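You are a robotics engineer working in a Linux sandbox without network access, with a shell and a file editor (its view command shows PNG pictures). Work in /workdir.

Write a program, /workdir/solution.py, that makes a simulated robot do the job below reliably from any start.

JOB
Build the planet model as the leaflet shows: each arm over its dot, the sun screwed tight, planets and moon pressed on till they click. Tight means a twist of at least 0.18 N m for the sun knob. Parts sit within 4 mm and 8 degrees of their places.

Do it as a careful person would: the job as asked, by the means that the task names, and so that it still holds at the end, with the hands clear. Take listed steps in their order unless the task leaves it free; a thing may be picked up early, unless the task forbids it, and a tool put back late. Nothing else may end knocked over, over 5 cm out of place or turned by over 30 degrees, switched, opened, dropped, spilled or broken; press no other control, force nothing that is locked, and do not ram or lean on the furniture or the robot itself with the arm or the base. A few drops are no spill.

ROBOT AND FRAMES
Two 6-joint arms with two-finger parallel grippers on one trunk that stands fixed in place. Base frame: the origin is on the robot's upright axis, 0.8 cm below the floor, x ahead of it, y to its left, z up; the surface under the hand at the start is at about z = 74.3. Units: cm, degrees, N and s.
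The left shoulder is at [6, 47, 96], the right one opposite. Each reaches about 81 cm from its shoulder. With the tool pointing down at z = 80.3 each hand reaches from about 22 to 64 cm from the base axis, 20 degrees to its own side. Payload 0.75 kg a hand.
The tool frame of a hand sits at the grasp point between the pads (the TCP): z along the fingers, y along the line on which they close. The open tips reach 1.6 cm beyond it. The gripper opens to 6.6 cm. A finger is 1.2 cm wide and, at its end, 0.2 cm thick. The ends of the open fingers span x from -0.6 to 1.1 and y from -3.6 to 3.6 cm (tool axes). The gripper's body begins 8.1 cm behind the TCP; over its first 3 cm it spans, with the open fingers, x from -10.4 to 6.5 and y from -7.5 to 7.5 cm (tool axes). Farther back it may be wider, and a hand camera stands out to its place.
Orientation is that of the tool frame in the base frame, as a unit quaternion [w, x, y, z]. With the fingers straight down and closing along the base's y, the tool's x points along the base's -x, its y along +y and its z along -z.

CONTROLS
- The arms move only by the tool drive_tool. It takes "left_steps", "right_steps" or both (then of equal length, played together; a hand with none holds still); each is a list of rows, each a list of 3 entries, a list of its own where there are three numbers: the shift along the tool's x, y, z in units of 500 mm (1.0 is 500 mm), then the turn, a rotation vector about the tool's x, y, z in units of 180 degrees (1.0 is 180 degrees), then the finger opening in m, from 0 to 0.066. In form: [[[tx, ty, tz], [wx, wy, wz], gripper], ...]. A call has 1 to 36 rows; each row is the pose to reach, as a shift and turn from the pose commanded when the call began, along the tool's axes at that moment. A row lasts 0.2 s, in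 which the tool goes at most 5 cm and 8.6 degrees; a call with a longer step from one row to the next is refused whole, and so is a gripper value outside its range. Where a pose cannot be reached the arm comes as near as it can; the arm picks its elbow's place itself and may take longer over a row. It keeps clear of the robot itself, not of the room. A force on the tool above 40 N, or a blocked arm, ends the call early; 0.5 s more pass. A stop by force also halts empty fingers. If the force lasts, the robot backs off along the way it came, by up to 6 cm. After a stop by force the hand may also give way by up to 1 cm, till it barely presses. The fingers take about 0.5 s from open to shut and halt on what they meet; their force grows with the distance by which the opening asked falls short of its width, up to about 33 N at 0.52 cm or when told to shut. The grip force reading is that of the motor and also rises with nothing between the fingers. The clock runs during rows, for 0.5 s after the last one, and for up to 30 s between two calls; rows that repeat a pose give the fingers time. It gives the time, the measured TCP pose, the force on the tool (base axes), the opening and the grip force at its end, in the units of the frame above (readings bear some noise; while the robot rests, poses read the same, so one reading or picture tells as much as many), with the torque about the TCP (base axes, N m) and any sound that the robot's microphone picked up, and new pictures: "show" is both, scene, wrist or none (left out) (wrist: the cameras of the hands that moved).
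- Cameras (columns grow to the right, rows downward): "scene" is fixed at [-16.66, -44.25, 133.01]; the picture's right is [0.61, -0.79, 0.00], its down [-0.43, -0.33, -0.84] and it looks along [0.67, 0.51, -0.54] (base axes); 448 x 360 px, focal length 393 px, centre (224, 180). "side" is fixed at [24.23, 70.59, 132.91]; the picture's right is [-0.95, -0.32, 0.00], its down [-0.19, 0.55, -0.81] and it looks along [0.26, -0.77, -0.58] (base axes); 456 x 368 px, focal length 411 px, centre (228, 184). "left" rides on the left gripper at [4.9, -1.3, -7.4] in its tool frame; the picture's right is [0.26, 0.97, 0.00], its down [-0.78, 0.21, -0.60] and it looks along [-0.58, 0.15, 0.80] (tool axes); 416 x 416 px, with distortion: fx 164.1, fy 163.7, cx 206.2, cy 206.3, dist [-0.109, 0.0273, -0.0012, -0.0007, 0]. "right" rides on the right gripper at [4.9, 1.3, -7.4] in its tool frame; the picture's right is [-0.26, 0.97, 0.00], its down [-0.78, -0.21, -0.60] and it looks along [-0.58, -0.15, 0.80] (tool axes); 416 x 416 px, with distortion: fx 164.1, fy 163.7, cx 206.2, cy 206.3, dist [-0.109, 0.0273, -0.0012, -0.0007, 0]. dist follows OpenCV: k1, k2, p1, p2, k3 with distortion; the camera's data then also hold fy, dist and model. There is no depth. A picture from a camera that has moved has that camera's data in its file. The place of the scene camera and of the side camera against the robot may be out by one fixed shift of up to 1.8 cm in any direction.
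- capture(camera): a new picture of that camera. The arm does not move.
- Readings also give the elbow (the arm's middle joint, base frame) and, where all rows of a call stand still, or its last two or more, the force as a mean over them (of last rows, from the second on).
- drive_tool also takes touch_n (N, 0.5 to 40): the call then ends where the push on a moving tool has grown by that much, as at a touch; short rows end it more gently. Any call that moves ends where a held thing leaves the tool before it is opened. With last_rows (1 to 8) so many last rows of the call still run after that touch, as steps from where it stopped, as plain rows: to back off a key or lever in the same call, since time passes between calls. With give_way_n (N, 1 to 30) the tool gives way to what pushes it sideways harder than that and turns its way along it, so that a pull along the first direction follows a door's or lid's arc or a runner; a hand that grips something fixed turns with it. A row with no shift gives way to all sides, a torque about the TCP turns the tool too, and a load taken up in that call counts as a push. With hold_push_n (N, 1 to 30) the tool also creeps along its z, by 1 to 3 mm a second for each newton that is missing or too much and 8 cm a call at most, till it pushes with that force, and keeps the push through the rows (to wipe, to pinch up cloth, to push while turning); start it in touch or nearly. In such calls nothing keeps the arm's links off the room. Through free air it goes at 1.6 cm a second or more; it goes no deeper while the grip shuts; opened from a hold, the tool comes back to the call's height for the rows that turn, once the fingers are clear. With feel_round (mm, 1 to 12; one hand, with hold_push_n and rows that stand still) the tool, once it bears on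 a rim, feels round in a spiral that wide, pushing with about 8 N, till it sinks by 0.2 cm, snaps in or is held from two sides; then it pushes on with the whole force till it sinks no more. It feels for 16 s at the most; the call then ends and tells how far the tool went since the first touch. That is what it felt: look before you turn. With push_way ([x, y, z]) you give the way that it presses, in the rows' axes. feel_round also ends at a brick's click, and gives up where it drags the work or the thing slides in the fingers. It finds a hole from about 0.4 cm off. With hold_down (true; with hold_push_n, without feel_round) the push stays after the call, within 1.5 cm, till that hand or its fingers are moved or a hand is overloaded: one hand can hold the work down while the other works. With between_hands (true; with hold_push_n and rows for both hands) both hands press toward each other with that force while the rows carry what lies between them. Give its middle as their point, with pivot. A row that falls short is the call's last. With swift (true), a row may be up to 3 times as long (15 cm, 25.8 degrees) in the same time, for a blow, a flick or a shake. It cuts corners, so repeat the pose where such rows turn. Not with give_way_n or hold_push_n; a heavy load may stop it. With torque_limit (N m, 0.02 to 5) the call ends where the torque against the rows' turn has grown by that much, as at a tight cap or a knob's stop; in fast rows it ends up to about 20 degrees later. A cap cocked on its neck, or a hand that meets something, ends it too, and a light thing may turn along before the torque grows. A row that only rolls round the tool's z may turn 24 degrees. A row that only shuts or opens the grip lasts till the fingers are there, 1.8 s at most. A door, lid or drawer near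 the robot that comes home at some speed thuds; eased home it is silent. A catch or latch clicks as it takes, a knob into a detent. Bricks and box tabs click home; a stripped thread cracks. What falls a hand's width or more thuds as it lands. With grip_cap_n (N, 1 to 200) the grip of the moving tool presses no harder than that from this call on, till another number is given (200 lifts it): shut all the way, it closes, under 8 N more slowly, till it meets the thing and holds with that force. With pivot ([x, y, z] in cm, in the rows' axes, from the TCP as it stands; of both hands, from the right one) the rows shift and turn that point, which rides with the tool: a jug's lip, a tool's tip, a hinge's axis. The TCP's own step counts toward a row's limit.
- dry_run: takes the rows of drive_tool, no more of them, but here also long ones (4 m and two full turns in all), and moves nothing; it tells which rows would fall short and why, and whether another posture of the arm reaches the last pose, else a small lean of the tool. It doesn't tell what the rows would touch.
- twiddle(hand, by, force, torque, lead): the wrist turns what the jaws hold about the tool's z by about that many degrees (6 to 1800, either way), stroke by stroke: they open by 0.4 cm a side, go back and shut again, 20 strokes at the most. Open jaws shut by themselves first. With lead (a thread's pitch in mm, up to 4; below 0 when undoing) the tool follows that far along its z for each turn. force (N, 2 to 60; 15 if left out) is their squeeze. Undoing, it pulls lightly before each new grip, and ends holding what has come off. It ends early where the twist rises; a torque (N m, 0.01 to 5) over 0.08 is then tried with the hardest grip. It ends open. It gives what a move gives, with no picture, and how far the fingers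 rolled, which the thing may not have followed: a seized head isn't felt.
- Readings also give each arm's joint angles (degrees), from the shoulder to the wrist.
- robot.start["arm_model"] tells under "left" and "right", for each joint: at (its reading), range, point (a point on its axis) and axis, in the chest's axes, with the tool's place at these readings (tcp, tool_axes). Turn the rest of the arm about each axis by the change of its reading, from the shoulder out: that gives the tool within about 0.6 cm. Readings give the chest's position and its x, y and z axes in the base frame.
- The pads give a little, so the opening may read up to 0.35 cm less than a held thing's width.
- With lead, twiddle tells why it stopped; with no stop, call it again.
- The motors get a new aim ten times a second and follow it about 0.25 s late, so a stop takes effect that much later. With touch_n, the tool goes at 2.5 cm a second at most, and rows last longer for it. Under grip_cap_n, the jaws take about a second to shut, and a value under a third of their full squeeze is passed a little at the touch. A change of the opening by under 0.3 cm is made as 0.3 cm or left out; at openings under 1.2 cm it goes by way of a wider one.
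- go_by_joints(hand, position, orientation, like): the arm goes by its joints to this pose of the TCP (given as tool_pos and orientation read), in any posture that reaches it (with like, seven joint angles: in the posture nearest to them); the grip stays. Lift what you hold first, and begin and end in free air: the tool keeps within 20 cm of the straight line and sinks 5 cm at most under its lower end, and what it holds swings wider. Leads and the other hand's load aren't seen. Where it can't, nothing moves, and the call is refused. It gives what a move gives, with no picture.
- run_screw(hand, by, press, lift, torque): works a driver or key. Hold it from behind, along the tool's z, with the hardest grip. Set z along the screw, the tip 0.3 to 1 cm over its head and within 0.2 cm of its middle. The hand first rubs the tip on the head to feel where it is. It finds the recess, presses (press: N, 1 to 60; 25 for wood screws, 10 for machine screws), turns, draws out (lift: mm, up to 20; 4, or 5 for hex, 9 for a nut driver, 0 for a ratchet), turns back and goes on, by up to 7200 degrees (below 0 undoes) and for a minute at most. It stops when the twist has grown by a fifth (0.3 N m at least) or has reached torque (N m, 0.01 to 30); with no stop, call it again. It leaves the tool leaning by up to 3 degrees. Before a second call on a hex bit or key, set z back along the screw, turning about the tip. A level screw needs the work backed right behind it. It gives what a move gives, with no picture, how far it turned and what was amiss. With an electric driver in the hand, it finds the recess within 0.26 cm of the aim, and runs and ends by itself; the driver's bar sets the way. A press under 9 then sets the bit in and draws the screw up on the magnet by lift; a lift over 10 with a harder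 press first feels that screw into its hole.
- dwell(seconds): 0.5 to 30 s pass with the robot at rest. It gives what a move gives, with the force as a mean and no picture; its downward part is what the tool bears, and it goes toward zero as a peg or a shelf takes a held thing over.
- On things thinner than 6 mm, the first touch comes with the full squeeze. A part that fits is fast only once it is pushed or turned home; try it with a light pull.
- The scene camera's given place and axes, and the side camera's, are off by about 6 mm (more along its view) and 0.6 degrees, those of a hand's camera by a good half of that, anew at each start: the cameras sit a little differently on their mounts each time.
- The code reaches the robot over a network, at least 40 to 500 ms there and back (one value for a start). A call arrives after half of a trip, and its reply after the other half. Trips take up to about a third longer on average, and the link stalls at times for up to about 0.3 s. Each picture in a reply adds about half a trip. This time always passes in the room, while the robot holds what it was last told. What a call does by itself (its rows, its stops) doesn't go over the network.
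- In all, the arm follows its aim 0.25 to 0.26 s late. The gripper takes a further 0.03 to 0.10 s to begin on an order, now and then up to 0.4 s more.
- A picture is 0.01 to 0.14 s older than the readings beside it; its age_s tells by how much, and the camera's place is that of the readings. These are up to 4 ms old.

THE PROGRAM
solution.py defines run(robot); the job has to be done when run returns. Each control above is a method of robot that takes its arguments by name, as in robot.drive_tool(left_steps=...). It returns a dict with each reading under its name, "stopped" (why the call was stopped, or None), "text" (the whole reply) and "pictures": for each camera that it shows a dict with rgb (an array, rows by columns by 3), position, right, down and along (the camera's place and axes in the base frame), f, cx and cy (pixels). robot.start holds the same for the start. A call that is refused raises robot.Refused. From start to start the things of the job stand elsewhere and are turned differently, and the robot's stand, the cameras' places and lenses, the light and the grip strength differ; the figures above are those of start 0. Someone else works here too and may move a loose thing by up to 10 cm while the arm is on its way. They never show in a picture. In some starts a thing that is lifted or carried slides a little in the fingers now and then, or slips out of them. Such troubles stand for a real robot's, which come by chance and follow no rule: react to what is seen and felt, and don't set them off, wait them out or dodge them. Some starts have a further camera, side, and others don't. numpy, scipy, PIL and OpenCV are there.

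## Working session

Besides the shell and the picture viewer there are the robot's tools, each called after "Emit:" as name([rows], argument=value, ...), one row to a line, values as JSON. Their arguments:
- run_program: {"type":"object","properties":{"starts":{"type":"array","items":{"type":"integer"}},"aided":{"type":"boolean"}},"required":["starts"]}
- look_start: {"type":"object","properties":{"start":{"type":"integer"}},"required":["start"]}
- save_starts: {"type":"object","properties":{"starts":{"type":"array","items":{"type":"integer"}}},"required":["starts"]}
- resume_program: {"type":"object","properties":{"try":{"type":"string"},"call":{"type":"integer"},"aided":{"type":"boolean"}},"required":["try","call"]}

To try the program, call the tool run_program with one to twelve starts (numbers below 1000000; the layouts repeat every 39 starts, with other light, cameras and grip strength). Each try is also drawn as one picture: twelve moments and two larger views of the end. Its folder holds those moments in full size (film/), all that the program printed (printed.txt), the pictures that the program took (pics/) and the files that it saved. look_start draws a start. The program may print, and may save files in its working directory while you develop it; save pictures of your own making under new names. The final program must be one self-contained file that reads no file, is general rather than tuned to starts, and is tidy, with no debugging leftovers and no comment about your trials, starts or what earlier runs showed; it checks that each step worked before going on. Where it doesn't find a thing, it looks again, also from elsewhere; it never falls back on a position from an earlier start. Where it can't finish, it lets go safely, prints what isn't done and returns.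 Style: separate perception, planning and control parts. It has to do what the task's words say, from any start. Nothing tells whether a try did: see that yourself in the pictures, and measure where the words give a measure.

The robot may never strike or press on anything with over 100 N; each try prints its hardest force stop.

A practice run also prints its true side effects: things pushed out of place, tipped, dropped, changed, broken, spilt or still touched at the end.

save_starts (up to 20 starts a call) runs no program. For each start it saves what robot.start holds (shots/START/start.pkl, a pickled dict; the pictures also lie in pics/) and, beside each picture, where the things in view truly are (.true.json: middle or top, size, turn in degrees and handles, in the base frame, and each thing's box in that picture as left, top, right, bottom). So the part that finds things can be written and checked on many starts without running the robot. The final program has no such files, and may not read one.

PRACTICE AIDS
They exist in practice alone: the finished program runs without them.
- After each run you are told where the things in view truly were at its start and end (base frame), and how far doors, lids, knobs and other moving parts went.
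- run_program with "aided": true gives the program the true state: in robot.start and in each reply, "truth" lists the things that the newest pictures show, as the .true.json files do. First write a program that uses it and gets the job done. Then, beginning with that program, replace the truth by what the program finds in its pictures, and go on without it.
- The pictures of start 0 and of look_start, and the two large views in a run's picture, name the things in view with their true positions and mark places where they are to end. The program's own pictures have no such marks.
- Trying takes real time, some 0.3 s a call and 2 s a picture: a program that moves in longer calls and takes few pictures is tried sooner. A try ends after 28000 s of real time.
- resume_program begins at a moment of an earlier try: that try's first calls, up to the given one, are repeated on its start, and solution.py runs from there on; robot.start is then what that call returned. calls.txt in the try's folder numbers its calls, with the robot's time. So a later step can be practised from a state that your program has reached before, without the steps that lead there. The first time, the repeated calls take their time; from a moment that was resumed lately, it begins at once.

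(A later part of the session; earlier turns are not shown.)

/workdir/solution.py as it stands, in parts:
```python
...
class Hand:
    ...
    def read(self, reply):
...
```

View /workdir/tmp/a.png

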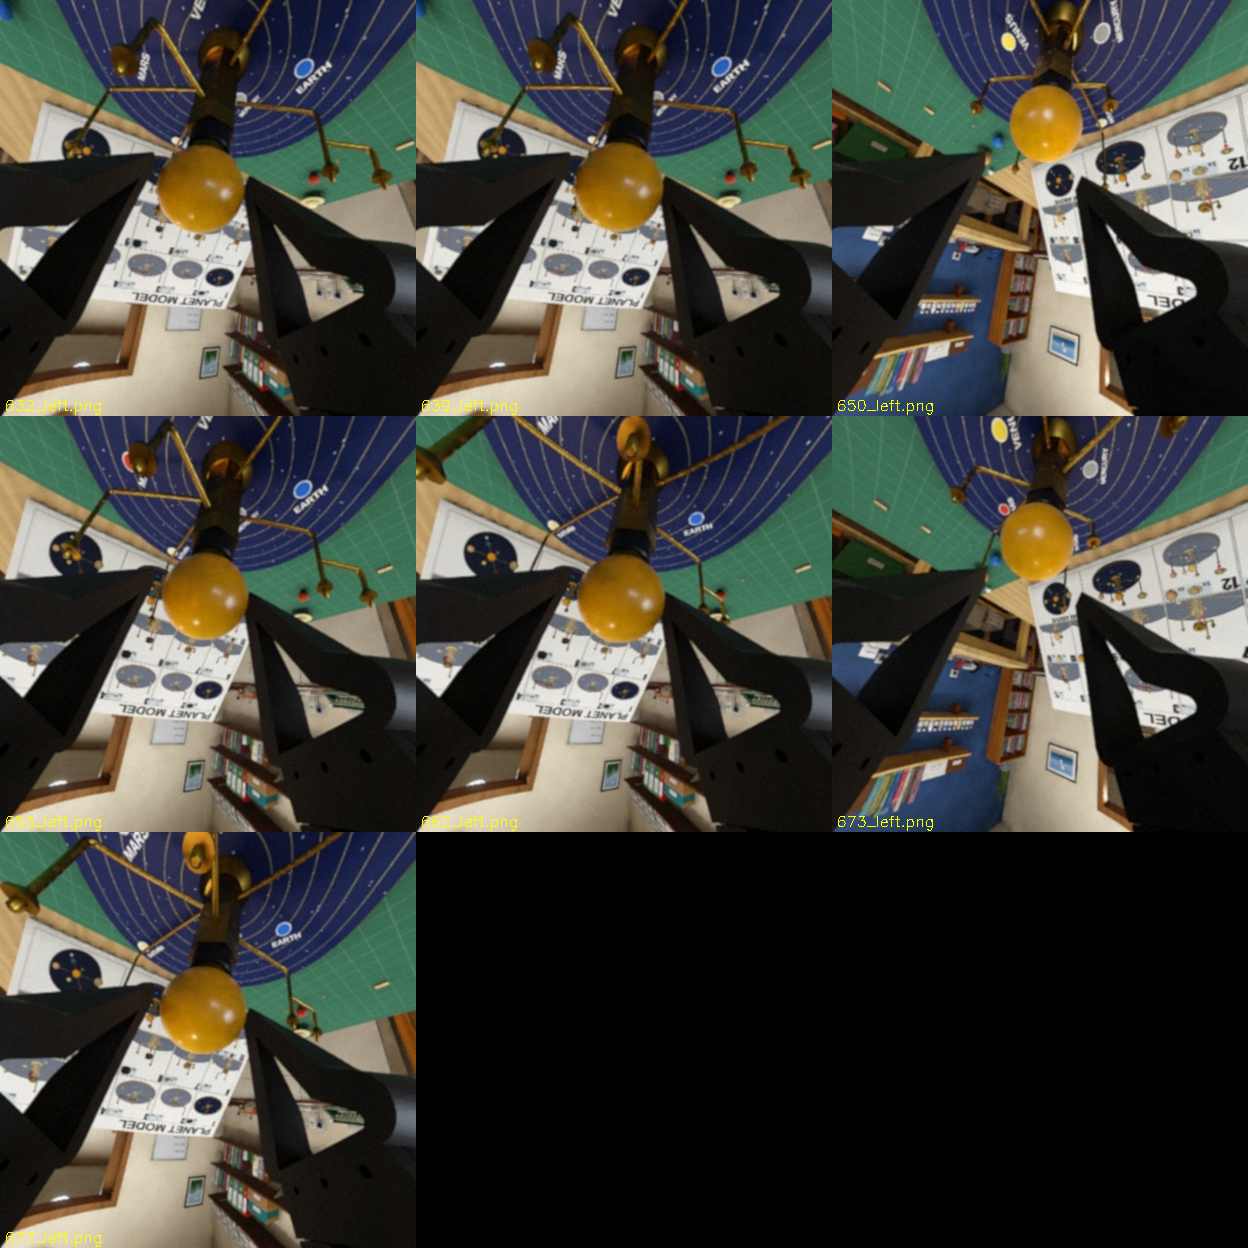

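```bash
cd /workdir; cmp solution.py bak/final_b.py && echo same; python - <<'E'
import glob,re
rows=[]
for f in sorted(glob.glob('runs/*/printed.txt')):
    t=open(f).read()
    L=[l for l in t.splitlines() if l.startswith('  turned')]
    if not L: continue
    rows.append((f,L))
print(len(rows))
for f,L in rows[-40:]:
    print(f.split('/')[1])
    for l in L: print('   ',l[:200])
E
```

```text
same
91
051_start64
      turned 2128 False [-0.01, 0.39, -0.42] ([51.6, 6.5, 89.0], 101.0, 0, [86.8, 91.2]) ([51.6, 6.5, 81.6], -87.0, 0, [75.3, 87.9])
      turned 0 False [0.17, 0.08, 0.0] ([51.6, 6.5, 89.0], 19.0, 0, [86.8, 91.1]) ([51.6, 6.5, 81.6], -87.0, 0, [75.3, 87.9])
      turned 0 True [-0.58, -0.35, -0.63] ([51.5, 6.8, 89.0], -111.0, 0, [86.8, 91.1]) ([51.5, 6.8, 81.6], -89.0, 0, [75.3, 87.9])
051_start66
      turned 2128 False [0.21, 0.39, -0.43] ([50.8, 3.2, 88.9], -114.0, 0, [86.8, 91.1]) ([50.8, 3.2, 81.5], -91.0, 0, [75.2, 87.8])
      turned 0 True [0.0, 0.09, -0.42] ([50.9, 3.1, 88.9], 157.0, 0, [86.7, 91.1]) ([50.9, 3.1, 81.5], -91.0, 0, [75.2, 87.8])
051_start85
      turned 2058 False [0.1, -0.23, 0.09] ([48.5, 4.7, 87.9], -170.0, 0, [85.7, 90.0]) ([48.5, 4.7, 80.4], -87.0, 0, [74.1, 86.8])
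      turned 0 True [-0.16, -0.33, -0.46] ([48.5, 4.7, 87.8], 42.0, 0, [85.7, 90.0]) ([48.5, 4.7, 80.4], -87.0, 0, [74.1, 86.8])
052_start54
      turned 2156 False [-0.33, -0.19, 0.1] ([54.2, -0.1, 89.0], -153.0, 0, [86.8, 91.1]) ([54.2, -0.1, 81.6], 101.0, 0, [75.2, 87.9])
      turned 0 True [-0.23, 0.08, -0.36] ([54.2, -0.1, 88.9], 131.0, 0, [86.8, 91.1]) ([54.2, -0.1, 81.6], 101.0, 0, [75.2, 87.9])
053_start104
      turned 2128 False [-0.21, -0.36, 0.02] ([49.6, 1.9, 87.5], 29.0, 0, [85.3, 89.6]) ([49.6, 1.9, 80.1], -95.0, 0, [73.7, 86.4])
      turned 0 True [-0.47, -0.21, -0.41] ([49.6, 1.8, 87.5], -82.0, 0, [85.3, 89.6]) ([49.6, 1.8, 80.1], -96.0, 0, [73.7, 86.4])
053_start68
      turned 2142 False [0.01, -0.02, -0.48] ([46.4, 0.5, 88.9], -112.0, 0, [86.7, 91.0]) ([46.4, 0.5, 81.5], -87.0, 0, [75.1, 87.8])
      turned 0 True [-0.51, 0.06, -0.45] ([46.5, 0.4, 88.8], 150.0, 0, [86.7, 91.0]) ([46.5, 0.4, 81.5], -88.0, 0, [75.1, 87.8])
053_start69
      turned 2205 False [-0.5, -0.38, -0.43] ([46.2, 4.0, 88.2], -173.0, 0, [86.0, 90.3]) ([46.2, 4.0, 80.8], -88.0, 0, [74.4, 87.1])
      turned 0 True [-0.37, -0.28, -0.44] ([46.0, 4.1, 88.2], 170.0, 0, [86.0, 90.3]) ([46.0, 4.1, 80.8], -87.0, 0, [74.4, 87.1])
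053_start70
      turned 2156 False [-0.07, 0.29, -0.35] ([50.5, 2.1, 88.3], -99.0, 0, [86.1, 90.5]) ([50.5, 2.1, 80.9], 179.0, 0, [74.6, 87.2])
      turned 0 True [-0.42, 0.02, -0.36] ([50.5, 2.1, 88.3], -161.0, 0, [86.1, 90.4]) ([50.5, 2.1, 80.9], 179.0, 0, [74.6, 87.2])
053_start74
      turned 2240 False [-0.56, -0.13, -0.49] ([50.9, 3.4, 87.7], 180.0, 0, [85.5, 89.8]) ([50.9, 3.4, 80.3], -94.0, 0, [73.9, 86.6])
      turned 0 True [-0.13, -0.29, -0.38] ([50.8, 3.4, 87.7], 165.0, 0, [85.5, 89.8]) ([50.8, 3.4, 80.3], -93.0, 0, [73.9, 86.6])
053_start75
      turned 2016 False [-0.04, -0.05, -0.33] ([43.9, 9.6, 87.7], -5.0, 0, [85.6, 89.9]) ([43.9, 9.6, 80.3], -88.0, 0, [73.9, 86.6])
      turned 0 False [-0.37, -0.11, -0.62] ([43.9, 9.6, 87.7], 165.0, 0, [85.5, 89.8]) ([43.9, 9.6, 80.3], -88.0, 0, [73.9, 86.6])
      turned 0 True [0.01, -0.01, -0.47] ([43.8, 9.6, 87.6], 69.0, 0, [85.5, 89.8]) ([43.8, 9.6, 80.3], -88.0, 0, [73.9, 86.6])
053_start78
      turned 2156 False [0.06, -0.25, -0.41] ([45.3, -4.0, 87.9], -112.0, 0, [85.8, 90.1]) ([45.3, -4.0, 80.5], -94.0, 0, [74.2, 86.9])
      turned 0 True [0.56, -0.4, -0.49] ([45.2, -4.1, 87.9], 159.0, 0, [85.7, 90.1]) ([45.2, -4.1, 80.5], -95.0, 0, [74.2, 86.9])
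053_start80
      turned 2142 False [0.19, 0.19, -0.21] ([51.5, -5.0, 87.5], -30.0, 0, [85.3, 89.6]) ([51.5, -5.0, 80.1], -88.0, 0, [73.7, 86.4])
      turned 0 True [0.53, -0.47, -0.55] ([51.5, -5.0, 87.5], -156.0, 0, [85.3, 89.6]) ([51.5, -5.0, 80.1], -88.0, 0, [73.7, 86.4])
053_start81
      turned 2156 False [0.15, 0.1, -0.34] ([49.2, -0.3, 87.6], 27.0, 0, [85.4, 89.8]) ([49.2, -0.3, 80.2], -84.0, 0, [73.9, 86.5])
      turned 0 True [-0.02, -0.04, -0.42] ([49.2, -0.2, 87.6], -30.0, 0, [85.4, 89.7]) ([49.2, -0.2, 80.2], -84.0, 0, [73.9, 86.5])
053_start86
      turned 2128 False [-0.39, 0.3, -0.45] ([51.7, -7.1, 89.0], 105.0, 0, [86.9, 91.2]) ([51.7, -7.1, 81.6], -86.0, 0, [75.3, 88.0])
      turned 133 False [0.15, -0.5, -0.5] ([51.6, -7.2, 89.0], -91.0, 0, [86.8, 91.1]) ([51.6, -7.2, 81.6], -88.0, 0, [75.3, 88.0])
      turned 0 True [0.25, -0.43, -0.62] ([51.6, -7.4, 89.0], -89.0, 0, [86.8, 91.1]) ([51.6, -7.4, 81.6], -86.0, 0, [75.3, 88.0])
053_start93
      turned 2233 False [-0.4, -0.02, -0.33] ([54.4, 0.4, 88.7], 119.0, 0, [86.5, 90.9]) ([54.4, 0.4, 81.3], 100.0, 0, [75.0, 87.6])
      turned 0 True [-0.44, 0.05, -0.39] ([54.4, 0.4, 88.7], 104.0, 0, [86.5, 90.9]) ([54.4, 0.4, 81.3], 101.0, 0, [75.0, 87.6])
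053_start98
      turned 2184 False [0.16, 0.1, -0.28] ([50.3, 0.7, 88.1], 162.0, 0, [86.0, 90.3]) ([50.3, 0.7, 80.7], -89.0, 0, [74.4, 87.0])
      turned 0 True [-0.24, 0.02, -0.35] ([50.2, 0.8, 88.1], 126.0, 0, [85.9, 90.3]) ([50.2, 0.8, 80.7], -89.0, 0, [74.4, 87.0])
056_start105
      turned 2128 False [-0.19, -0.42, 0.12] ([50.8, 3.5, 87.4], -110.0, 0, [85.3, 89.6]) ([50.8, 3.5, 80.0], -91.0, 0, [73.7, 86.3])
      turned 0 True [-0.5, -0.25, -0.47] ([50.8, 3.4, 87.4], 140.0, 0, [85.2, 89.6]) ([50.8, 3.5, 80.0], -91.0, 0, [73.7, 86.3])
056_start106
      turned 2184 False [0.14, -0.11, -0.36] ([55.7, -2.3, 88.9], 161.0, 0, [86.7, 91.0]) ([55.7, -2.3, 81.5], -68.0, 0, [75.1, 87.8])
      turned 0 True [0.07, 0.07, -0.32] ([55.6, -2.5, 88.9], 142.0, 0, [86.7, 91.0]) ([55.6, -2.5, 81.5], -67.0, 0, [75.1, 87.8])
056_start107
      turned 2142 False [0.23, 0.48, -0.4] ([46.6, 0.4, 88.6], -98.0, 0, [86.4, 90.7]) ([46.6, 0.4, 81.1], -88.0, 0, [74.8, 87.5])
      turned 0 True [-0.1, -0.03, -0.39] ([46.5, 0.4, 88.5], 172.0, 0, [86.4, 90.7]) ([46.5, 0.4, 81.1], -88.0, 0, [74.8, 87.5])
056_start108
      turned 2268 False [-0.45, 0.0, -0.43] ([51.2, -0.9, 88.3], 140.0, 0, [86.2, 90.5]) ([51.2, -0.9, 81.0], -88.0, 0, [74.6, 87.3])
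      turned 0 True [-0.42, -0.13, -0.47] ([51.1, -0.9, 88.3], 138.0, 0, [86.2, 90.5]) ([51.1, -0.9, 81.0], -86.0, 0, [74.6, 87.3])
056_start109
      turned 2156 False [-0.09, 0.37, -0.34] ([50.5, 1.7, 87.5], -106.0, 0, [85.3, 89.7]) ([50.5, 1.7, 80.1], 179.0, 0, [73.8, 86.4])
      turned 70 False [0.06, -0.63, -0.54] ([50.4, 1.6, 87.5], 127.0, 0, [85.3, 89.6]) ([50.4, 1.6, 80.1], 178.0, 0, [73.8, 86.4])
      turned 0 True [-0.05, -0.57, -0.56] ([50.3, 1.3, 87.5], 127.0, 0, [85.3, 89.6]) ([50.3, 1.3, 80.1], -179.0, 0, [73.8, 86.4])
056_start110
      turned 2184 False [-0.24, -0.03, -0.35] ([54.2, 4.8, 87.5], 44.0, 0, [85.3, 89.6]) ([54.2, 4.8, 80.1], -96.0, 0, [73.7, 86.4])
      turned 0 True [0.1, 0.3, -0.29] ([54.2, 4.9, 87.5], 13.0, 0, [85.3, 89.6]) ([54.2, 4.9, 80.1], -96.0, 0, [73.7, 86.4])
056_start111
      turned 2184 False [0.11, -0.05, -0.4] ([45.9, -5.9, 87.2], 24.0, 0, [85.1, 89.4]) ([45.9, -5.9, 79.8], -94.0, 0, [73.5, 86.2])
      turned 0 True [0.35, -0.3, -0.44] ([45.9, -6.1, 87.2], 1.0, 0, [85.1, 89.4]) ([45.9, -6.1, 79.8], -93.0, 0, [73.5, 86.2])
056_start112
      turned 2156 False [-0.08, 0.06, -0.37] ([48.0, -0.8, 88.9], 57.0, 0, [86.8, 91.1]) ([48.0, -0.8, 81.5], -91.0, 0, [75.2, 87.9])
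      turned 0 False [0.13, 0.24, -0.67] ([48.0, -0.9, 88.9], -11.0, 0, [86.8, 91.1]) ([48.0, -0.9, 81.5], -91.0, 0, [75.2, 87.9])
      turned 0 True [-0.59, -0.06, -0.57] ([48.0, -0.8, 88.9], -94.0, 0, [86.7, 91.1]) ([48.0, -0.8, 81.5], -92.0, 0, [75.2, 87.9])
056_start113
      turned 2128 False [0.16, 0.01, -0.08] ([50.9, 3.0, 88.9], -72.0, 0, [86.7, 91.0]) ([50.9, 3.0, 81.5], -93.0, 0, [75.1, 87.8])
      turned 0 True [-0.44, -0.06, -0.51] ([50.9, 3.0, 88.8], 177.0, 0, [86.7, 91.0]) ([50.9, 3.0, 81.5], -94.0, 0, [75.1, 87.8])
056_start114
      turned 2016 False [0.16, 0.06, -0.52] ([43.8, 9.7, 87.4], -6.0, 0, [85.2, 89.5]) ([43.8, 9.7, 79.9], -88.0, 0, [73.6, 86.3])
      turned 0 True [0.09, -0.18, -0.25] ([43.8, 9.7, 87.3], 109.0, 0, [85.2, 89.5]) ([43.8, 9.7, 79.9], -88.0, 0, [73.6, 86.3])
056_start132
      turned 2233 False [0.04, 0.28, -0.39] ([54.3, 0.6, 87.9], 137.0, 0, [85.7, 90.1]) ([54.3, 0.6, 80.5], 100.0, 0, [74.2, 86.8])
      turned 0 True [-0.27, 0.0, -0.52] ([54.4, 0.6, 87.9], 79.0, 0, [85.7, 90.0]) ([54.4, 0.6, 80.5], 100.0, 0, [74.2, 86.8])
057_start115
      turned 2142 False [-0.09, 0.0, -0.25] ([50.3, 4.0, 88.2], 52.0, 0, [86.0, 90.3]) ([50.3, 4.0, 80.8], -84.0, 0, [74.4, 87.1])
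      turned 0 True [-0.07, 0.0, -0.23] ([50.3, 4.1, 88.1], -23.0, 0, [86.0, 90.3]) ([50.3, 4.1, 80.8], -84.0, 0, [74.4, 87.1])
057_start116
      turned 2303 False [0.01, -0.22, -0.65] ([46.3, -7.6, 88.4], 112.0, 0, [86.3, 90.6]) ([46.3, -7.6, 81.1], -90.0, 0, [74.7, 87.4])
      turned 0 True [0.1, -0.24, -0.62] ([46.2, -7.6, 88.4], 110.0, 0, [86.3, 90.6]) ([46.2, -7.6, 81.1], -94.0, 0, [74.7, 87.4])
057_start117
      turned 2205 False [0.02, -0.23, -0.4] ([46.1, -3.1, 88.5], -158.0, 0, [86.3, 90.7]) ([46.1, -3.1, 81.1], -95.0, 0, [74.8, 87.4])
      turned 0 True [0.18, -0.53, -0.42] ([46.0, -3.3, 88.5], -177.0, 0, [86.3, 90.7]) ([46.0, -3.3, 81.1], -94.0, 0, [74.8, 87.4])
057_start118
      turned 2142 False [0.13, 0.24, -0.6] ([54.3, 8.6, 88.1], -63.0, 0, [86.0, 90.3]) ([54.3, 8.6, 80.7], -91.0, 0, [74.4, 87.1])
      turned 0 True [-0.45, -0.48, -0.52] ([54.2, 8.6, 88.1], 179.0, 0, [85.9, 90.3]) ([54.2, 8.6, 80.7], -92.0, 0, [74.4, 87.1])
057_start119
      turned 2142 False [-0.43, 0.21, -0.6] ([51.2, -5.3, 87.8], -31.0, 0, [85.7, 90.0]) ([51.2, -5.3, 80.4], -88.0, 0, [74.1, 86.7])
      turned 0 True [-0.05, -0.26, -0.54] ([51.2, -5.3, 87.8], -150.0, 0, [85.6, 90.0]) ([51.2, -5.3, 80.4], -88.0, 0, [74.1, 86.7])
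057_start120
      turned 2156 False [0.23, 0.46, -0.37] ([49.1, -0.1, 87.4], 36.0, 0, [85.3, 89.6]) ([49.1, -0.1, 80.0], -84.0, 0, [73.7, 86.4])
      turned 0 True [-0.18, -0.3, -0.42] ([49.1, -0.1, 87.4], -27.0, 0, [85.3, 89.6]) ([49.1, -0.1, 80.0], -84.0, 0, [73.7, 86.4])
057_start121
      turned 2058 False [0.09, -0.14, 0.0] ([47.5, 4.0, 88.5], -18.0, 0, [86.4, 90.7]) ([47.5, 4.0, 81.1], -95.0, 0, [74.8, 87.4])
      turned 0 True [0.04, -0.2, -0.2] ([47.6, 4.1, 88.5], -165.0, 0, [86.3, 90.6]) ([47.6, 4.1, 81.1], -95.0, 0, [74.8, 87.4])
057_start122
      turned 2100 False [-0.04, -0.23, -0.04] ([47.7, 3.8, 88.1], -74.0, 0, [85.9, 90.2]) ([47.7, 3.8, 80.7], -88.0, 0, [74.3, 87.0])
      turned 0 True [-0.47, -0.26, -0.45] ([47.7, 3.8, 88.0], 146.0, 0, [85.9, 90.2]) ([47.7, 3.8, 80.7], -89.0, 0, [74.3, 87.0])
057_start123
      turned 2128 False [-0.08, -0.03, -0.02] ([50.2, -5.2, 87.5], -173.0, 0, [85.3, 89.7]) ([50.2, -5.2, 80.1], -90.0, 0, [73.8, 86.4])
      turned 0 True [0.14, -0.41, -0.52] ([50.3, -5.2, 87.5], 55.0, 0, [85.3, 89.6]) ([50.3, -5.2, 80.1], -91.0, 0, [73.8, 86.4])
057_start124
      turned 2205 False [-0.21, 0.11, -0.42] ([48.2, 5.2, 87.6], 44.0, 0, [85.4, 89.7]) ([48.2, 5.2, 80.2], -88.0, 0, [73.8, 86.5])
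      turned 0 True [0.21, 0.08, 0.13] ([48.0, 5.5, 87.6], -4.0, 0, [85.4, 89.7]) ([48.0, 5.5, 80.2], -87.0, 0, [73.8, 86.5])
057_start145
      turned 2184 False [-0.24, 0.05, -0.35] ([55.7, -1.3, 88.4], -117.0, 0, [86.3, 90.6]) ([55.7, -1.3, 81.0], -94.0, 0, [74.7, 87.4])
      turned 0 True [-0.21, -0.04, -0.35] ([55.7, -1.2, 88.4], -161.0, 0, [86.3, 90.6]) ([55.7, -1.2, 81.0], -94.0, 0, [74.7, 87.4])
057_start148
      turned 2156 False [-0.03, 0.16, -0.36] ([50.3, 1.8, 87.1], -102.0, 0, [85.0, 89.3]) ([50.3, 1.8, 79.7], 179.0, 0, [73.4, 86.0])
      turned 0 True [-0.02, -0.2, -0.34] ([50.3, 1.8, 87.1], -166.0, 0, [84.9, 89.3]) ([50.3, 1.8, 79.7], 179.0, 0, [73.4, 86.0])
059_start322
      turned 2142 False [-0.2, 0.36, -0.31] ([51.0, 5.2, 88.0], 110.0, 0, [85.8, 90.2]) ([51.0, 5.2, 80.6], 1.0, 0, [74.3, 86.9])
      turned 0 True [-0.29, -0.07, -0.37] ([50.9, 5.2, 88.0], 44.0, 0, [85.8, 90.1]) ([50.9, 5.2, 80.6], 0.0, 0, [74.3, 86.9])
```

```bash
cd /workdir; cat > solution.py <<'E'
def run(robot):
    print(robot.start.get("text"))
    for k,v in robot.start.items():
        if k.startswith("left"): print(k,v)
    r=robot.capture(camera="left")
    r=robot.capture(camera="scene")
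    T=r['truth'];T=T.get('things',T) if isinstance(T,dict) else T
    for t in T:
        if 'sun' in t['name'] or 'dial' in t['name'] or 'base' in t['name']: print(t)
E
```

```text
(no output)
```

Emit:
resume_program(try="063_start336", call=606, aided=true)

```text
start 336: the program ran to its end; ended at 999 s after 2 calls; force stops 0; side effects: planets sun is still touched; picture: runs/065_start336/film.png
truly, at the start (base frame, cm): star dial middle [48.6, 3.6, 80.4], turned -174.0 degrees; saturn arm middle [28.8, 26.2, 79.0], turned -83.0 degrees; jupiter arm middle [32.2, -23.7, 78.2], turned 120.0 degrees; mars arm middle [34.6, 28.1, 77.8], turned -83.0 degrees; earth arm middle [40.7, -20.2, 77.1], turned -83.0 degrees; venus arm middle [40.5, 29.0, 76.5], turned -83.0 degrees; mercury arm middle [47.5, -17.5, 75.8], turned 141.0 degrees; spacer collar middle [55.7, 26.1, 74.7], turned 136.0 degrees; saturn ball middle [55.1, 33.5, 75.6], turned -22.0 degrees; jupiter ball middle [58.2, -17.9, 75.9], turned 178.0 degrees; mars ball middle [51.5, 25.9, 75.1], turned -86.0 degrees; earth ball middle [56.6, -12.2, 75.3], turned 12.0 degrees; moon ball middle [63.6, -21.6, 74.9], turned 164.0 degrees; venus ball middle [25.5, 10.9, 74.5], turned -33.0 degrees; mercury ball middle [62.2, -25.7, 75.0], turned -128.0 degrees; sun knob middle [31.0, -3.8, 76.3], turned -82.0 degrees
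truly, at the end (base frame, cm): star dial middle [48.5, 3.8, 80.4], turned 159.0 degrees; saturn arm middle [53.5, 1.9, 81.7], turned -21.0 degrees; jupiter arm middle [44.3, 5.5, 82.3], turned 159.0 degrees; mars arm middle [49.1, 0.1, 82.9], turned -81.0 degrees; earth arm middle [47.9, 8.2, 83.6], turned 98.0 degrees; venus arm middle [46.8, 2.5, 84.2], turned -142.0 degrees; mercury arm middle [49.7, 4.7, 84.9], turned 38.0 degrees; spacer collar middle [48.5, 3.8, 85.0], turned 88.0 degrees; saturn ball middle [55.2, 33.4, 75.6], turned -22.0 degrees; jupiter ball middle [58.2, -17.9, 75.9], turned 178.0 degrees; mars ball middle [51.5, 25.9, 75.1], turned -86.0 degrees; earth ball middle [56.7, -12.2, 75.3], turned 12.0 degrees; moon ball middle [63.6, -21.6, 74.9], turned 164.0 degrees; venus ball middle [25.5, 10.9, 74.5], turned -33.0 degrees; mercury ball middle [62.2, -25.8, 75.0], turned -128.0 degrees; sun knob middle [48.5, 3.8, 87.8], turned 28.0 degrees
clock: 999.3
left_tool_pos: [48.88, 3.87, 89.81]
left_orientation: [0.147, 0.772, 0.561, -0.261]
left_wrist_force: [-16.9, 9.5, 0.6]
left_torque: [-0.11, -0.06, 0.84]
left_width: 3.92
left_grasp_force: 32.8
left_joint angles: [34.5, 54.7, 0.0, 39.7, 34.8, 80.8, -77.8]
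left_elbow: [28.99, 31.2, 108.5]
right_tool_pos: [33.84, -42.25, 105.99]
right_orientation: [-0.001, 0.95, 0.311, -0.004]
right_wrist_force: [-6.3, -1.2, -4.7]
right_torque: [-0.02, -0.09, 0.17]
right_width: 5.38
right_grasp_force: 0.2
right_joint angles: [9.7, -14.3, 0.0, 105.3, 0.0, 89.3, 153.5]
right_elbow: [4.4, -47.32, 126.51]
left joints allow a turn about the tool's z of: [90.0, -250.0]
chest position: [0.0, -0.01, 95.99]
chest axes: [[1.0, 0.0, 0.0001], [0.0, 1.0, 0.0], [-0.0001, 0.0, 1.0]]
left_tool_pos [48.88, 3.87, 89.81]
left_orientation [0.147, 0.772, 0.561, -0.261]
left_wrist_force [-16.9, 9.5, 0.6]
left_torque [-0.11, -0.06, 0.84]
left_width 3.92
left_grasp_force 32.8
left_joint angles [34.5, 54.7, 0.0, 39.7, 34.8, 80.8, -77.8]
left_elbow [28.99, 31.2, 108.5]
left joints allow a turn about the tool's z of [90.0, -250.0]
{'name': 'star dial', 'centre': [48.5, 3.8, 80.4], 'size': [25.6, 25.6, 12.7], 'yaw': 159.0, 'tilt': 0, 'foot_top_z': [74.1, 86.8]}
{'name': 'sun knob', 'centre': [48.5, 3.8, 87.8], 'size': [4.2, 4.2, 4.3], 'yaw': 28.0, 'tilt': 0, 'foot_top_z': [85.6, 89.9]}
```

Emit:
resume_program(try="063_start336", call=605, aided=true)

```text
start 336: the program ran to its end; ended at 992 s after 2 calls; force stops 0; side effects: planets sun is still touched; picture: runs/066_start336/film.png
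truly, at the start (base frame, cm): star dial middle [48.6, 3.6, 80.4], turned -174.0 degrees; saturn arm middle [28.8, 26.2, 79.0], turned -83.0 degrees; jupiter arm middle [32.2, -23.7, 78.2], turned 120.0 degrees; mars arm middle [34.6, 28.1, 77.8], turned -83.0 degrees; earth arm middle [40.7, -20.2, 77.1], turned -83.0 degrees; venus arm middle [40.5, 29.0, 76.5], turned -83.0 degrees; mercury arm middle [47.5, -17.5, 75.8], turned 141.0 degrees; spacer collar middle [55.7, 26.1, 74.7], turned 136.0 degrees; saturn ball middle [55.1, 33.5, 75.6], turned -22.0 degrees; jupiter ball middle [58.2, -17.9, 75.9], turned 178.0 degrees; mars ball middle [51.5, 25.9, 75.1], turned -86.0 degrees; earth ball middle [56.6, -12.2, 75.3], turned 12.0 degrees; moon ball middle [63.6, -21.6, 74.9], turned 164.0 degrees; venus ball middle [25.5, 10.9, 74.5], turned -33.0 degrees; mercury ball middle [62.2, -25.7, 75.0], turned -128.0 degrees; sun knob middle [31.0, -3.8, 76.3], turned -82.0 degrees
truly, at the end (base frame, cm): star dial middle [48.5, 3.6, 80.4], turned -175.0 degrees; saturn arm middle [53.9, 4.1, 81.7], turned 5.0 degrees; jupiter arm middle [44.0, 3.2, 82.3], turned -175.0 degrees; mars arm middle [50.7, 0.5, 83.0], turned -55.0 degrees; earth arm middle [46.0, 7.3, 83.6], turned 124.0 degrees; venus arm middle [47.6, 1.6, 84.2], turned -115.0 degrees; mercury arm middle [49.2, 4.9, 84.9], turned 64.0 degrees; spacer collar middle [48.5, 3.6, 85.1], turned 115.0 degrees; saturn ball middle [55.2, 33.4, 75.6], turned -22.0 degrees; jupiter ball middle [58.2, -17.9, 75.9], turned 178.0 degrees; mars ball middle [51.5, 25.9, 75.1], turned -86.0 degrees; earth ball middle [56.7, -12.2, 75.3], turned 12.0 degrees; moon ball middle [63.6, -21.6, 74.9], turned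 164.0 degrees; venus ball middle [25.5, 10.9, 74.5], turned -33.0 degrees; mercury ball middle [62.2, -25.8, 75.0], turned -128.0 degrees; sun knob middle [48.5, 3.6, 87.8], turned 139.0 degrees
clock: 991.5
left_tool_pos: [49.01, 4.52, 88.63]
left_orientation: [0.245, -0.035, 0.968, -0.03]
left_wrist_force: [9.8, -15.0, -0.6]
left_torque: [0.59, -0.01, 0.53]
left_width: 3.92
left_grasp_force: 32.8
left_joint angles: [51.2, 42.2, 0.0, 63.4, -24.6, 56.4, 65.9]
left_elbow: [21.39, 27.8, 114.2]
right_tool_pos: [33.83, -42.25, 105.99]
right_orientation: [-0.001, 0.95, 0.311, -0.004]
right_wrist_force: [-6.3, -1.2, -4.7]
right_torque: [-0.01, -0.09, 0.17]
right_width: 5.38
right_grasp_force: 0.2
right_joint angles: [9.7, -14.3, 0.0, 105.3, 0.0, 89.3, 153.5]
right_elbow: [4.4, -47.32, 126.51]
left joints allow a turn about the tool's z of: [240.0, -110.0]
chest position: [0.0, -0.02, 95.99]
chest axes: [[1.0, 0.0, 0.0], [0.0, 1.0, 0.0001], [0.0, -0.0001, 1.0]]
left_tool_pos [49.01, 4.52, 88.63]
left_orientation [0.245, -0.035, 0.968, -0.03]
left_wrist_force [9.8, -15.0, -0.6]
left_torque [0.59, -0.01, 0.53]
left_width 3.92
left_grasp_force 32.8
left_joint angles [51.2, 42.2, 0.0, 63.4, -24.6, 56.4, 65.9]
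left_elbow [21.39, 27.8, 114.2]
left joints allow a turn about the tool's z of [240.0, -110.0]
{'name': 'star dial', 'centre': [48.5, 3.6, 80.4], 'size': [25.6, 25.6, 12.7], 'yaw': -175.0, 'tilt': 0, 'foot_top_z': [74.1, 86.8]}
{'name': 'sun knob', 'centre': [48.5, 3.6, 87.8], 'size': [4.2, 4.2, 4.3], 'yaw': 139.0, 'tilt': 0, 'foot_top_z': [85.6, 90.0]}
```

```bash
cd /workdir; cp solution.py tmp/probe.py; cp bak/final_b.py solution.py; cat src/c_kit.py | sed -n 1,199p
```

```text
# ======================================================================================
# The kit
# ======================================================================================

GRID_PITCH, MAT_THICKNESS, MAT_COLOUR = 2.0, 0.8, np.array([74, 128, 92])
MAT_PEGS = np.array([(5.3, -27.4), (5.3, -20), (5.3, 20), (12.2, -27.4), (12.2, -20), (12.2, 20), (12.2, 28)])
DIAL_RADIUS, DIAL_TOP, DOT_RADIUS = 12.8, 1.62, 0.75
GROUNDS = np.array([0, -MAT_THICKNESS, DIAL_TOP])  # The mat, the table and the dial.
RING_RADII = np.array([11.4, 9.825, 8.25, 6.675, 5.1, 3.725])
POST_FOOT, POST_SHOULDER, POST_TOP = 2.62, 10.4, 12.7
HUB_FLAT, HUB_HOLE, HUB_HEIGHT, HUB_COLOUR = 1.3, 0.52, 1.3, (140, 100, 28)
COLLAR_COLOUR, SUN_COLOUR = (48, 45, 42), (242, 188, 40)
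# Polished faces run from dark to glaring with the light.
SHADES = {HUB_COLOUR: [(60, 42, 12), (95, 66, 18), (200, 145, 40), (250, 195, 70), (255, 230, 150), (255, 250, 225)],
          COLLAR_COLOUR: [(90, 83, 75), (150, 138, 122)], SUN_COLOUR: [(215, 145, 15)]}
ROD_RADIUS, BRANCH_DROP, CUP_RADIUS, CUP_TOP, PIN_LENGTH = 0.15, 2.2, 0.45, 11.94, 0.7
SOCKET_RADIUS, CLICK_TRAVEL, RING_RADIUS = 0.5, 0.09, 2.2
KNOB_BASE, COLLAR_HEIGHT, SCREW_PITCH, THREAD_LENGTH = 0.95, 1.2, 0.1, 0.63
LEVEL, TOPPLED = 10, 50  # A part that is tilted by less than the one stands; by more than the other, it lies.
LEAFLET_WIDTH, LEAFLET_RISE = 42.0, np.array([15.0, 0, 26.0])

# From the bottom up: the bearing of the arm's dot, and how far out its pins stand.
ARMS = {"saturn": (180, [11.6]), "jupiter": (0, [10.0]), "mars": (120, [8.4]),
        "earth": (300, [6.8, 9.8]), "venus": (60, [5.2]), "mercury": (240, [3.8])}
# In the leaflet's order: the radius, the height of the middle and the colour.
BALLS = {"sun": (2.1, 2.2, SUN_COLOUR),
         "venus": (1.0, 1.3, (240, 217, 88)), "mercury": (0.8, 1.1, (160, 154, 142)),
         "mars": (0.9, 1.22, (192, 68, 43)), "moon": (0.7, 0.93, (245, 240, 227)),
         "earth": (1.0, 1.4, (63, 125, 187)),
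         "saturn": (1.3, 1.6, (239, 226, 164)), "jupiter": (1.6, 1.9, (238, 181, 105))}


def line(start, end, radius=0.0, pitch=0.3):
    """Samples of a sharp edge, or of both flanks of a rod: point, direction, signed radius."""
    start, end = np.array(start, float), np.array(end, float)
    count = int(length(end - start) / pitch) + 1
    return [np.r_[start + (end - start) * (k + 0.5) / count, unit(end - start), flank]
            for k in range(count) for flank in {radius, -radius}]


def circle(centre, radius, count=24):
    return [np.r_[centre + radius * spoke(angle), spoke(angle + 90), 0]
            for angle in np.arange(count) * 360 / count]


def hexagon(height, flat):
    corners = Z * height + spoke(np.arange(30, 391, 60.0)) * flat / np.cos(np.pi / 6)
    return [sample for a, b in zip(corners, corners[1:]) for sample in line(a, b)]


def beads(start, end, radius):
    """Spheres (centre, radius) that fill a rod."""
    count = int(length(np.subtract(end, start)) / max(radius, 0.5)) + 2
    return [np.r_[point, radius] for point in np.linspace(start, end, count)]


def placed(frame, spheres):
    return np.c_[apply(frame, spheres[:, :3]), spheres[:, 3]]


def wreath(centre, radius, thickness, count=12):
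    return [np.r_[centre + radius * spoke(angle), thickness] for angle in np.arange(count) * 360 / count]


HUB_EDGES = np.array([sample for z in (-0.5, 0.5) for flat in (HUB_FLAT, HUB_HOLE)
                      for sample in hexagon(z * HUB_HEIGHT, flat)]
                     + [sample for corner in spoke(np.arange(30, 360, 60.0)) * HUB_FLAT / np.cos(np.pi / 6)
                        for sample in line(corner - Z * HUB_HEIGHT / 2, corner + Z * HUB_HEIGHT / 2)])


def beyond_hub(points):
    """How far points of an arm's frame lie outside the faces of its hub."""
    across = (points @ spoke(np.arange(0, 360, 60.0)).T).max(1)
    return np.maximum(across - HUB_FLAT, np.abs(points[:, 2]) - HUB_HEIGHT / 2)


class Thing:
    """A rigid thing: its edges and the spheres that fill it, in its own frame, and its pose.

    radius is half the width at which it is gripped; a round thing is a sphere of that
    radius on a socket. foot is the height of its origin when it stands, and base the
    radius on which it stands. It is held at depth beyond the TCP, and the fingers pass it
    at opening. A part is fitted when it is on the model, and fast once it has been pushed
    or screwed home.
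    """

    def __init__(self, name, kind, edges, body, radius=0.0, foot=0.0, colour=None):
        self.name, self.kind, self.radius, self.foot, self.colour = name, kind, radius, foot, colour
        self.edges, self.body = np.reshape(edges, (-1, 7)), np.array(body)
        self.round = kind in ("ball", "knob")
        self.span = 2 * (RING_RADIUS if str(self) == "saturn ball" else radius)
        self.base = {"ball": SOCKET_RADIUS, "knob": KNOB_BASE}.get(kind, radius)
        self.best_depth = 0.4 if kind == "ball" and radius > 1.5 else 0.9  # A large ball rolls in the fingertips.
        self.depth, self.opening = self.best_depth, self.span + 1.2
        self.pose, self.last_place, self.fitted, self.fast = None, None, False, False

    def __str__(self):
        return f"{self.name} {self.kind}"

    def lose(self):
        if self.pose is not None:
            self.pose, self.last_place, self.fitted = None, self.pose[:3, 3], False

    def spheres(self, frame=None):
        return placed(self.pose if frame is None else frame, self.body)

    def rest_height(self, frame):
        """How high its origin is when it rests on level ground, turned like frame."""
        cosine, sine = frame[2, 2], length(frame[2, :2])
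        if self.kind == "arm":
            return (HUB_EDGES[:, :3] @ frame[2, :3]).max()
        return max(self.foot * cosine + self.base * sine, self.span / 2 * sine, self.radius * self.round)

    def outline(self, eye, up):
        """Points and directions of the edges as they are seen from a point of its frame.
        The faces of a hub mirror the ground and do not show, unless they look up."""
        edges = self.edges
        if self.kind in ("arm", "hub"):
            seen, lit = (beyond_hub(HUB_EDGES[:, :3] + 0.05 * way) for way in (unit(eye), up))
            edges = np.r_[HUB_EDGES[(seen > 0.002) & (lit > 0.02)], edges]
        points, directions = edges[:, :3], edges[:, 3:6]
        points = points + edges[:, 6:] * unit(np.cross(directions, points - eye))
        if not self.round:
            return points, directions
        sights = unit(eye - points)
        seen = (length(np.cross(points, sights)) > self.radius) | ((points * sights).sum(1) > 0)
        sine, axis = self.radius / length(eye), unit(eye)
        side = unit(np.cross(axis, X))
        outward = spoke(np.arange(0, 360, 10.0))[:, :2] @ [side, np.cross(axis, side)]
        rim = self.radius * (axis * sine + outward * np.sqrt(max(1 - sine ** 2, 0)))
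        return np.r_[rim, points[seen]], np.r_[np.cross(axis, outward), directions[seen]]


def hub_height(name):
    """The height of the middle of an arm's hub in the finished model."""
    return POST_FOOT + (list(ARMS).index(name) + 0.5) * HUB_HEIGHT


def make_hub(stub=()):
    return Thing("bare", "hub", stub, wreath(0, 0.8, 0.65, 6), HUB_FLAT, HUB_HEIGHT / 2, HUB_COLOUR)


def make_arm(name):
    reaches, cup = ARMS[name][1], CUP_TOP - hub_height(name)
    rods = [([1.6, 0, 0], [reaches[0], 0, 0]), ([reaches[0], 0, 0], [reaches[0], 0, cup - 0.6])]
    for reach in reaches[1:]:
        rods += [([reaches[0], 0, cup - BRANCH_DROP], [reach, 0, cup - BRANCH_DROP]),
                 ([reach, 0, cup - BRANCH_DROP], [reach, 0, cup - 0.6])]
    edges, body = [], list(make_hub().body)
    for start, end in rods:
        edges += line(start, end, ROD_RADIUS)
        body += beads(start, end, 0.25)
    for reach in reaches:
        edges += circle(np.array([reach, 0, cup]), CUP_RADIUS, 12)
        body += [[reach, 0, cup - 0.3, 0.5], [reach, 0, cup + PIN_LENGTH - 0.25, 0.3]]
    return Thing(name, "arm", edges, body, HUB_FLAT, HUB_HEIGHT / 2, HUB_COLOUR)


def make_ball(name):
    radius, foot, colour = BALLS[name]
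    edges, body = [], [[0, 0, 0, radius], [0, 0, SOCKET_RADIUS - foot, SOCKET_RADIUS]]
    if name == "saturn":
        edges, body = circle(0 * Z, RING_RADIUS, 48), body + wreath(0, 1.9, 0.3, 20)
    return Thing(name, "knob" if name == "sun" else "ball", edges, body, radius, foot, colour)


def make_pin():
    """The top of an arm, with its origin where a ball comes to sit."""
    edges = circle(0 * Z, CUP_RADIUS, 20) + line(-2.2 * Z, -0.7 * Z, ROD_RADIUS, 0.5)
    return Thing("upright", "pin", edges, [[0, 0, 0, PIN_LENGTH]], CUP_RADIUS, 0, HUB_COLOUR)


def make_collar():
    edges = circle(0.6 * Z, 1.2) + circle(-0.6 * Z, 1.2) + circle(0.6 * Z, 0.6) + line(-0.6 * Z, 0.6 * Z, 1.2)
    return Thing("spacer", "collar", edges, wreath(0, 0.6, 0.6, 6), 1.2, 0.6, COLLAR_COLOUR)


def make_dial():
    body = beads(POST_FOOT * Z, (POST_TOP - 0.6) * Z, 0.6) + wreath(DIAL_TOP * Z, 1.0, 1.0, 6)
    return Thing("star", "dial", [], body + wreath(0.6 * Z, DIAL_RADIUS - 0.4, 0.7, 90))


def make_leaflet():
    left, right = Y * LEAFLET_WIDTH / 2, -Y * LEAFLET_WIDTH / 2
    edges = line(left, right, pitch=1.0)
    for corner in (left, right):
        edges += line(corner, corner + LEAFLET_RISE, pitch=1.0)
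    body, behind = [], np.cross(Y, unit(LEAFLET_RISE))
    for share in np.linspace(0.04, 0.96, 13):
        row = share * LEAFLET_RISE + 1.3 * behind
        body += [np.r_[point, 1.8] for point in np.linspace(row + left - Y, row + right + Y, 18)]
    return Thing("standing", "leaflet", edges, body)


def make_parts():
    """The loose parts in the order in which the leaflet has them fitted."""
    return [make_arm(name) for name in ARMS] + [make_collar()] + [make_ball(name) for name in BALLS]
```

```bash
cd /workdir; grep -n "^def \|^class " src/e_find.py; sed -n '/^def find_parts/,/^def find_clutter/p' src/e_find.py; python - <<'E'
import glob,re,numpy as np
M=[]
for f in sorted(glob.glob('runs/0[45]*/printed.txt')):
    L=open(f).read().splitlines()
    for i,l in enumerate(L):
        if l.startswith('  at ['):
            v=np.array(l[l.index('[')+1:l.index(']')].split(),float)
            M.append((np.linalg.norm(v[:3]),f.split('/')[1],i,v[:3]))
M.sort(key=lambda m:-m[0]);print(len(M))
for m in M[:25]: print(m)
E
```

```text
7:def spread_of(shift, height, tilt, yaw):
12:def profiles(view, points, directions, offsets):
26:def edge_profiles(thing, frame, view, offsets):
33:def fit_edges(thing, frame, views, spread, windows=(3, 3, 2, 2, 1.5, 1.2, 1.2, 1.2)):
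56:def edge_support(thing, frame, views):
63:def best_views(views, point, count=7):
70:def resemblance(tones, colour):
76:class Mosaic:
112:def likeness(part, frame, views):
123:def merit(part, frame, views):
131:def rods_show(arm, frame, views):
137:def track(part, frame, views, spread):
150:def track_load(part, frame, view, turns):
159:def find_pin(hub, offset, views):
170:def axis_evidence(ball, centre, axes, view):
200:def find_axis(ball, frame, views):
215:def fit_any_way(part, frame, views):
230:def look_alikes(part, mosaic, fallen):
245:def arms_on(hub, arms, views):
262:def grounded(part, frame):
270:def find_parts(scene, mosaic, fallen=False, ruled_out=()):
296:def find_leaflet(leaflet, mosaic):
310:def find_dial_yaw(centre, views, last=None):
325:def find_mat(mosaic):
332:def find_clutter(scene, mosaic):
343:def weeded(clutter, view):
def find_parts(scene, mosaic, fallen=False, ruled_out=()):
    """The poses of those of the scene's missing parts that the mosaic shows outside the spheres ruled out."""
    def free(frame):
        return min(*scene.headroom(frame[None, :3, 3]), *(length(taken[:, :3] - frame[:3, 3]) - taken[:, 3])) > 0.25

    parts, taken = [part for part in scene.parts if part.pose is None], np.array([*scene.obstacles(), *ruled_out])
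    offers, arms = [], [part for part in parts if part.kind == "arm"]
    for part in [part for part in parts if part.kind != "arm"] + [make_hub()] * bool(arms):
        tried, rated = [], [(merit(part, frame, best_views(mosaic.views, frame[:3, 3])), frame)
                            for frame in look_alikes(part, mosaic, fallen)]
        for worth, frame in sorted(rated, key=lambda pair: -pair[0]):
            if worth < 0.4 or not free(frame):
                continue
            if part.kind != "hub":
                offers.append((part, frame, worth * (1 + part.body[:, 3].sum())))
            elif all(length(frame[:3, 3] - point) > 1 for point in tried):
                offers += [(arm, fitted, 10 + evidence)
                           for arm, fitted, evidence in arms_on(frame, arms, mosaic.views) if evidence > 0.25]
                tried.append(frame[:3, 3])
    found = {}
    for part, frame, _ in sorted(offers, key=lambda offer: -offer[2]):
        if part not in found and free(frame):
            found[part], taken = grounded(part, frame), np.r_[taken, part.spheres(frame)]
    return found


def find_leaflet(leaflet, mosaic):
    """The leaflet's pose, from the front edge of the paper that shows behind the mat."""
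    layer = mosaic.layer(0.0)
    paper = (length(layer[..., 1:]) < 0.3) & (layer[..., 0] > tone(MAT_COLOUR)[0] + 0.3) & (layer[..., 0] < 8)
    labels, count = ndimage.label(ndimage.binary_opening(paper, iterations=2))
    if not count:
        return None
    points = mosaic.points[labels == np.bincount(labels[labels > 0]).argmax()]
    yaw = max(np.arange(-30, 30.0), key=lambda a: np.percentile((points - points.mean(0)) @ spoke(a), 0.5))
    near, far = np.percentile(points @ turn(Z * yaw), [0.5, 99.5], axis=0)
    guess = pose(turn(Z * yaw) @ [near[0] - 0.4, (near[1] + far[1]) / 2, -MAT_THICKNESS], turn(Z * yaw))
    return fit_edges(leaflet, guess, mosaic.views, spread_of(2, 0.01, 0.01, 5), (9, 9, 6, 6, 4, 3, 2, 2))


def find_dial_yaw(centre, views, last=None):
    """The dial's turn, at which its dots lie on the right rings; last if too few of them show."""
    yaws, scores = np.arange(0, 360, 0.25), []
    rim = np.multiply.outer([DOT_RADIUS - 0.15, DOT_RADIUS + 0.15], spoke(np.arange(0, 360, 30.0)))
    for view, ((angle, _), radius) in product(views, zip(ARMS.values(), RING_RADII)):
        pixels = view.project(np.r_[centre, DIAL_TOP] + radius * spoke(yaws + angle) + rim[:, :, None])
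        inner, outer = view.sample(pixels, view.tones)[..., 0]
        contrast = np.tanh(np.maximum(inner - outer, 0) / 0.8) * view.shows(pixels).all(0)
        scores.append(np.sort(contrast, 0)[:7].mean(0) / len(views))
    score = ndimage.gaussian_filter1d(np.sum(scores, 0), 3, mode="wrap")
    if last is not None:
        score = score - np.where(np.abs(wrap(yaws - last)) < 5, 0.8, 1.2)
    return yaws[score.argmax()] if score.max() >= 0 else last


def find_mat(mosaic):
    """The mat's least and greatest corner."""
    green = length(mosaic.layer(0.0)[..., 1:] - tone(MAT_COLOUR)[1:]) < 0.35
    rows, columns = (np.flatnonzero(green.sum(axis) * mosaic.STEP > 8)[[0, -1]] for axis in (1, 0))
    return mosaic.points[rows, columns] - [Z * MAT_THICKNESS, Z * 0]


def find_clutter(scene, mosaic):
1482
(np.float64(0.7049113419430844), '048_start63', 160, array([0.35, 0.12, 0.6 ]))
(np.float64(0.4760252094164762), '057_start118', 222, array([ 0.04, -0.27,  0.39]))
(np.float64(0.3973663297261105), '051_start66', 161, array([ 0.27, -0.15,  0.25]))
(np.float64(0.38091993909481814), '049_start53', 161, array([0.23, 0.09, 0.29]))
(np.float64(0.3797367509209505), '050_start57', 189, array([-0.2 , -0.09, -0.31]))
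(np.float64(0.36523964735499354), '056_start113', 282, array([0.22, 0.11, 0.27]))
(np.float64(0.36041642581880196), '056_start114', 271, array([0.17, 0.13, 0.29]))
(np.float64(0.35791060336346564), '056_start109', 187, array([-0.11, -0.26, -0.22]))
(np.float64(0.3391164991562634), '057_start119', 241, array([ 0.09, -0.13,  0.3 ]))
(np.float64(0.3330165161069343), '053_start98', 237, array([0.1 , 0.15, 0.28]))
(np.float64(0.33256578296631784), '053_start74', 278, array([0.2 , 0.09, 0.25]))
(np.float64(0.33), '041_start42', 201, array([-0.04, -0.07, -0.32]))
(np.float64(0.31559467676119), '057_start121', 172, array([-0.2 ,  0.14, -0.2 ]))
(np.float64(0.31464265445104544), '052_start54', 8, array([ 0.09, -0.03,  0.3 ]))
(np.float64(0.31400636936215165), '043_start33', 39, array([ 0.25, -0.  ,  0.19]))
(np.float64(0.3112876483254676), '048_start43', 292, array([ 0.22, -0.01,  0.22]))
(np.float64(0.3093541659651604), '048_start39', 287, array([0.2 , 0.14, 0.19]))
(np.float64(0.30740852297878796), '051_start43', 167, array([ 0.06, -0.03,  0.3 ]))
(np.float64(0.2920616373302047), '057_start122', 129, array([ 0.12, -0.15,  0.22]))
(np.float64(0.28740215726399826), '053_start68', 187, array([0.09, 0.13, 0.24]))
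(np.float64(0.28478061731796284), '057_start121', 95, array([ 0.21, -0.03,  0.19]))
(np.float64(0.28089143810376277), '057_start121', 291, array([0.16, 0.07, 0.22]))
(np.float64(0.2749545416973504), '057_start123', 41, array([0.1 , 0.16, 0.2 ]))
(np.float64(0.2709243436828813), '051_start55', 164, array([ 0.11, -0.17,  0.18]))
(np.float64(0.27), '052_start54', 118, array([-0.14,  0.07, -0.22]))
```

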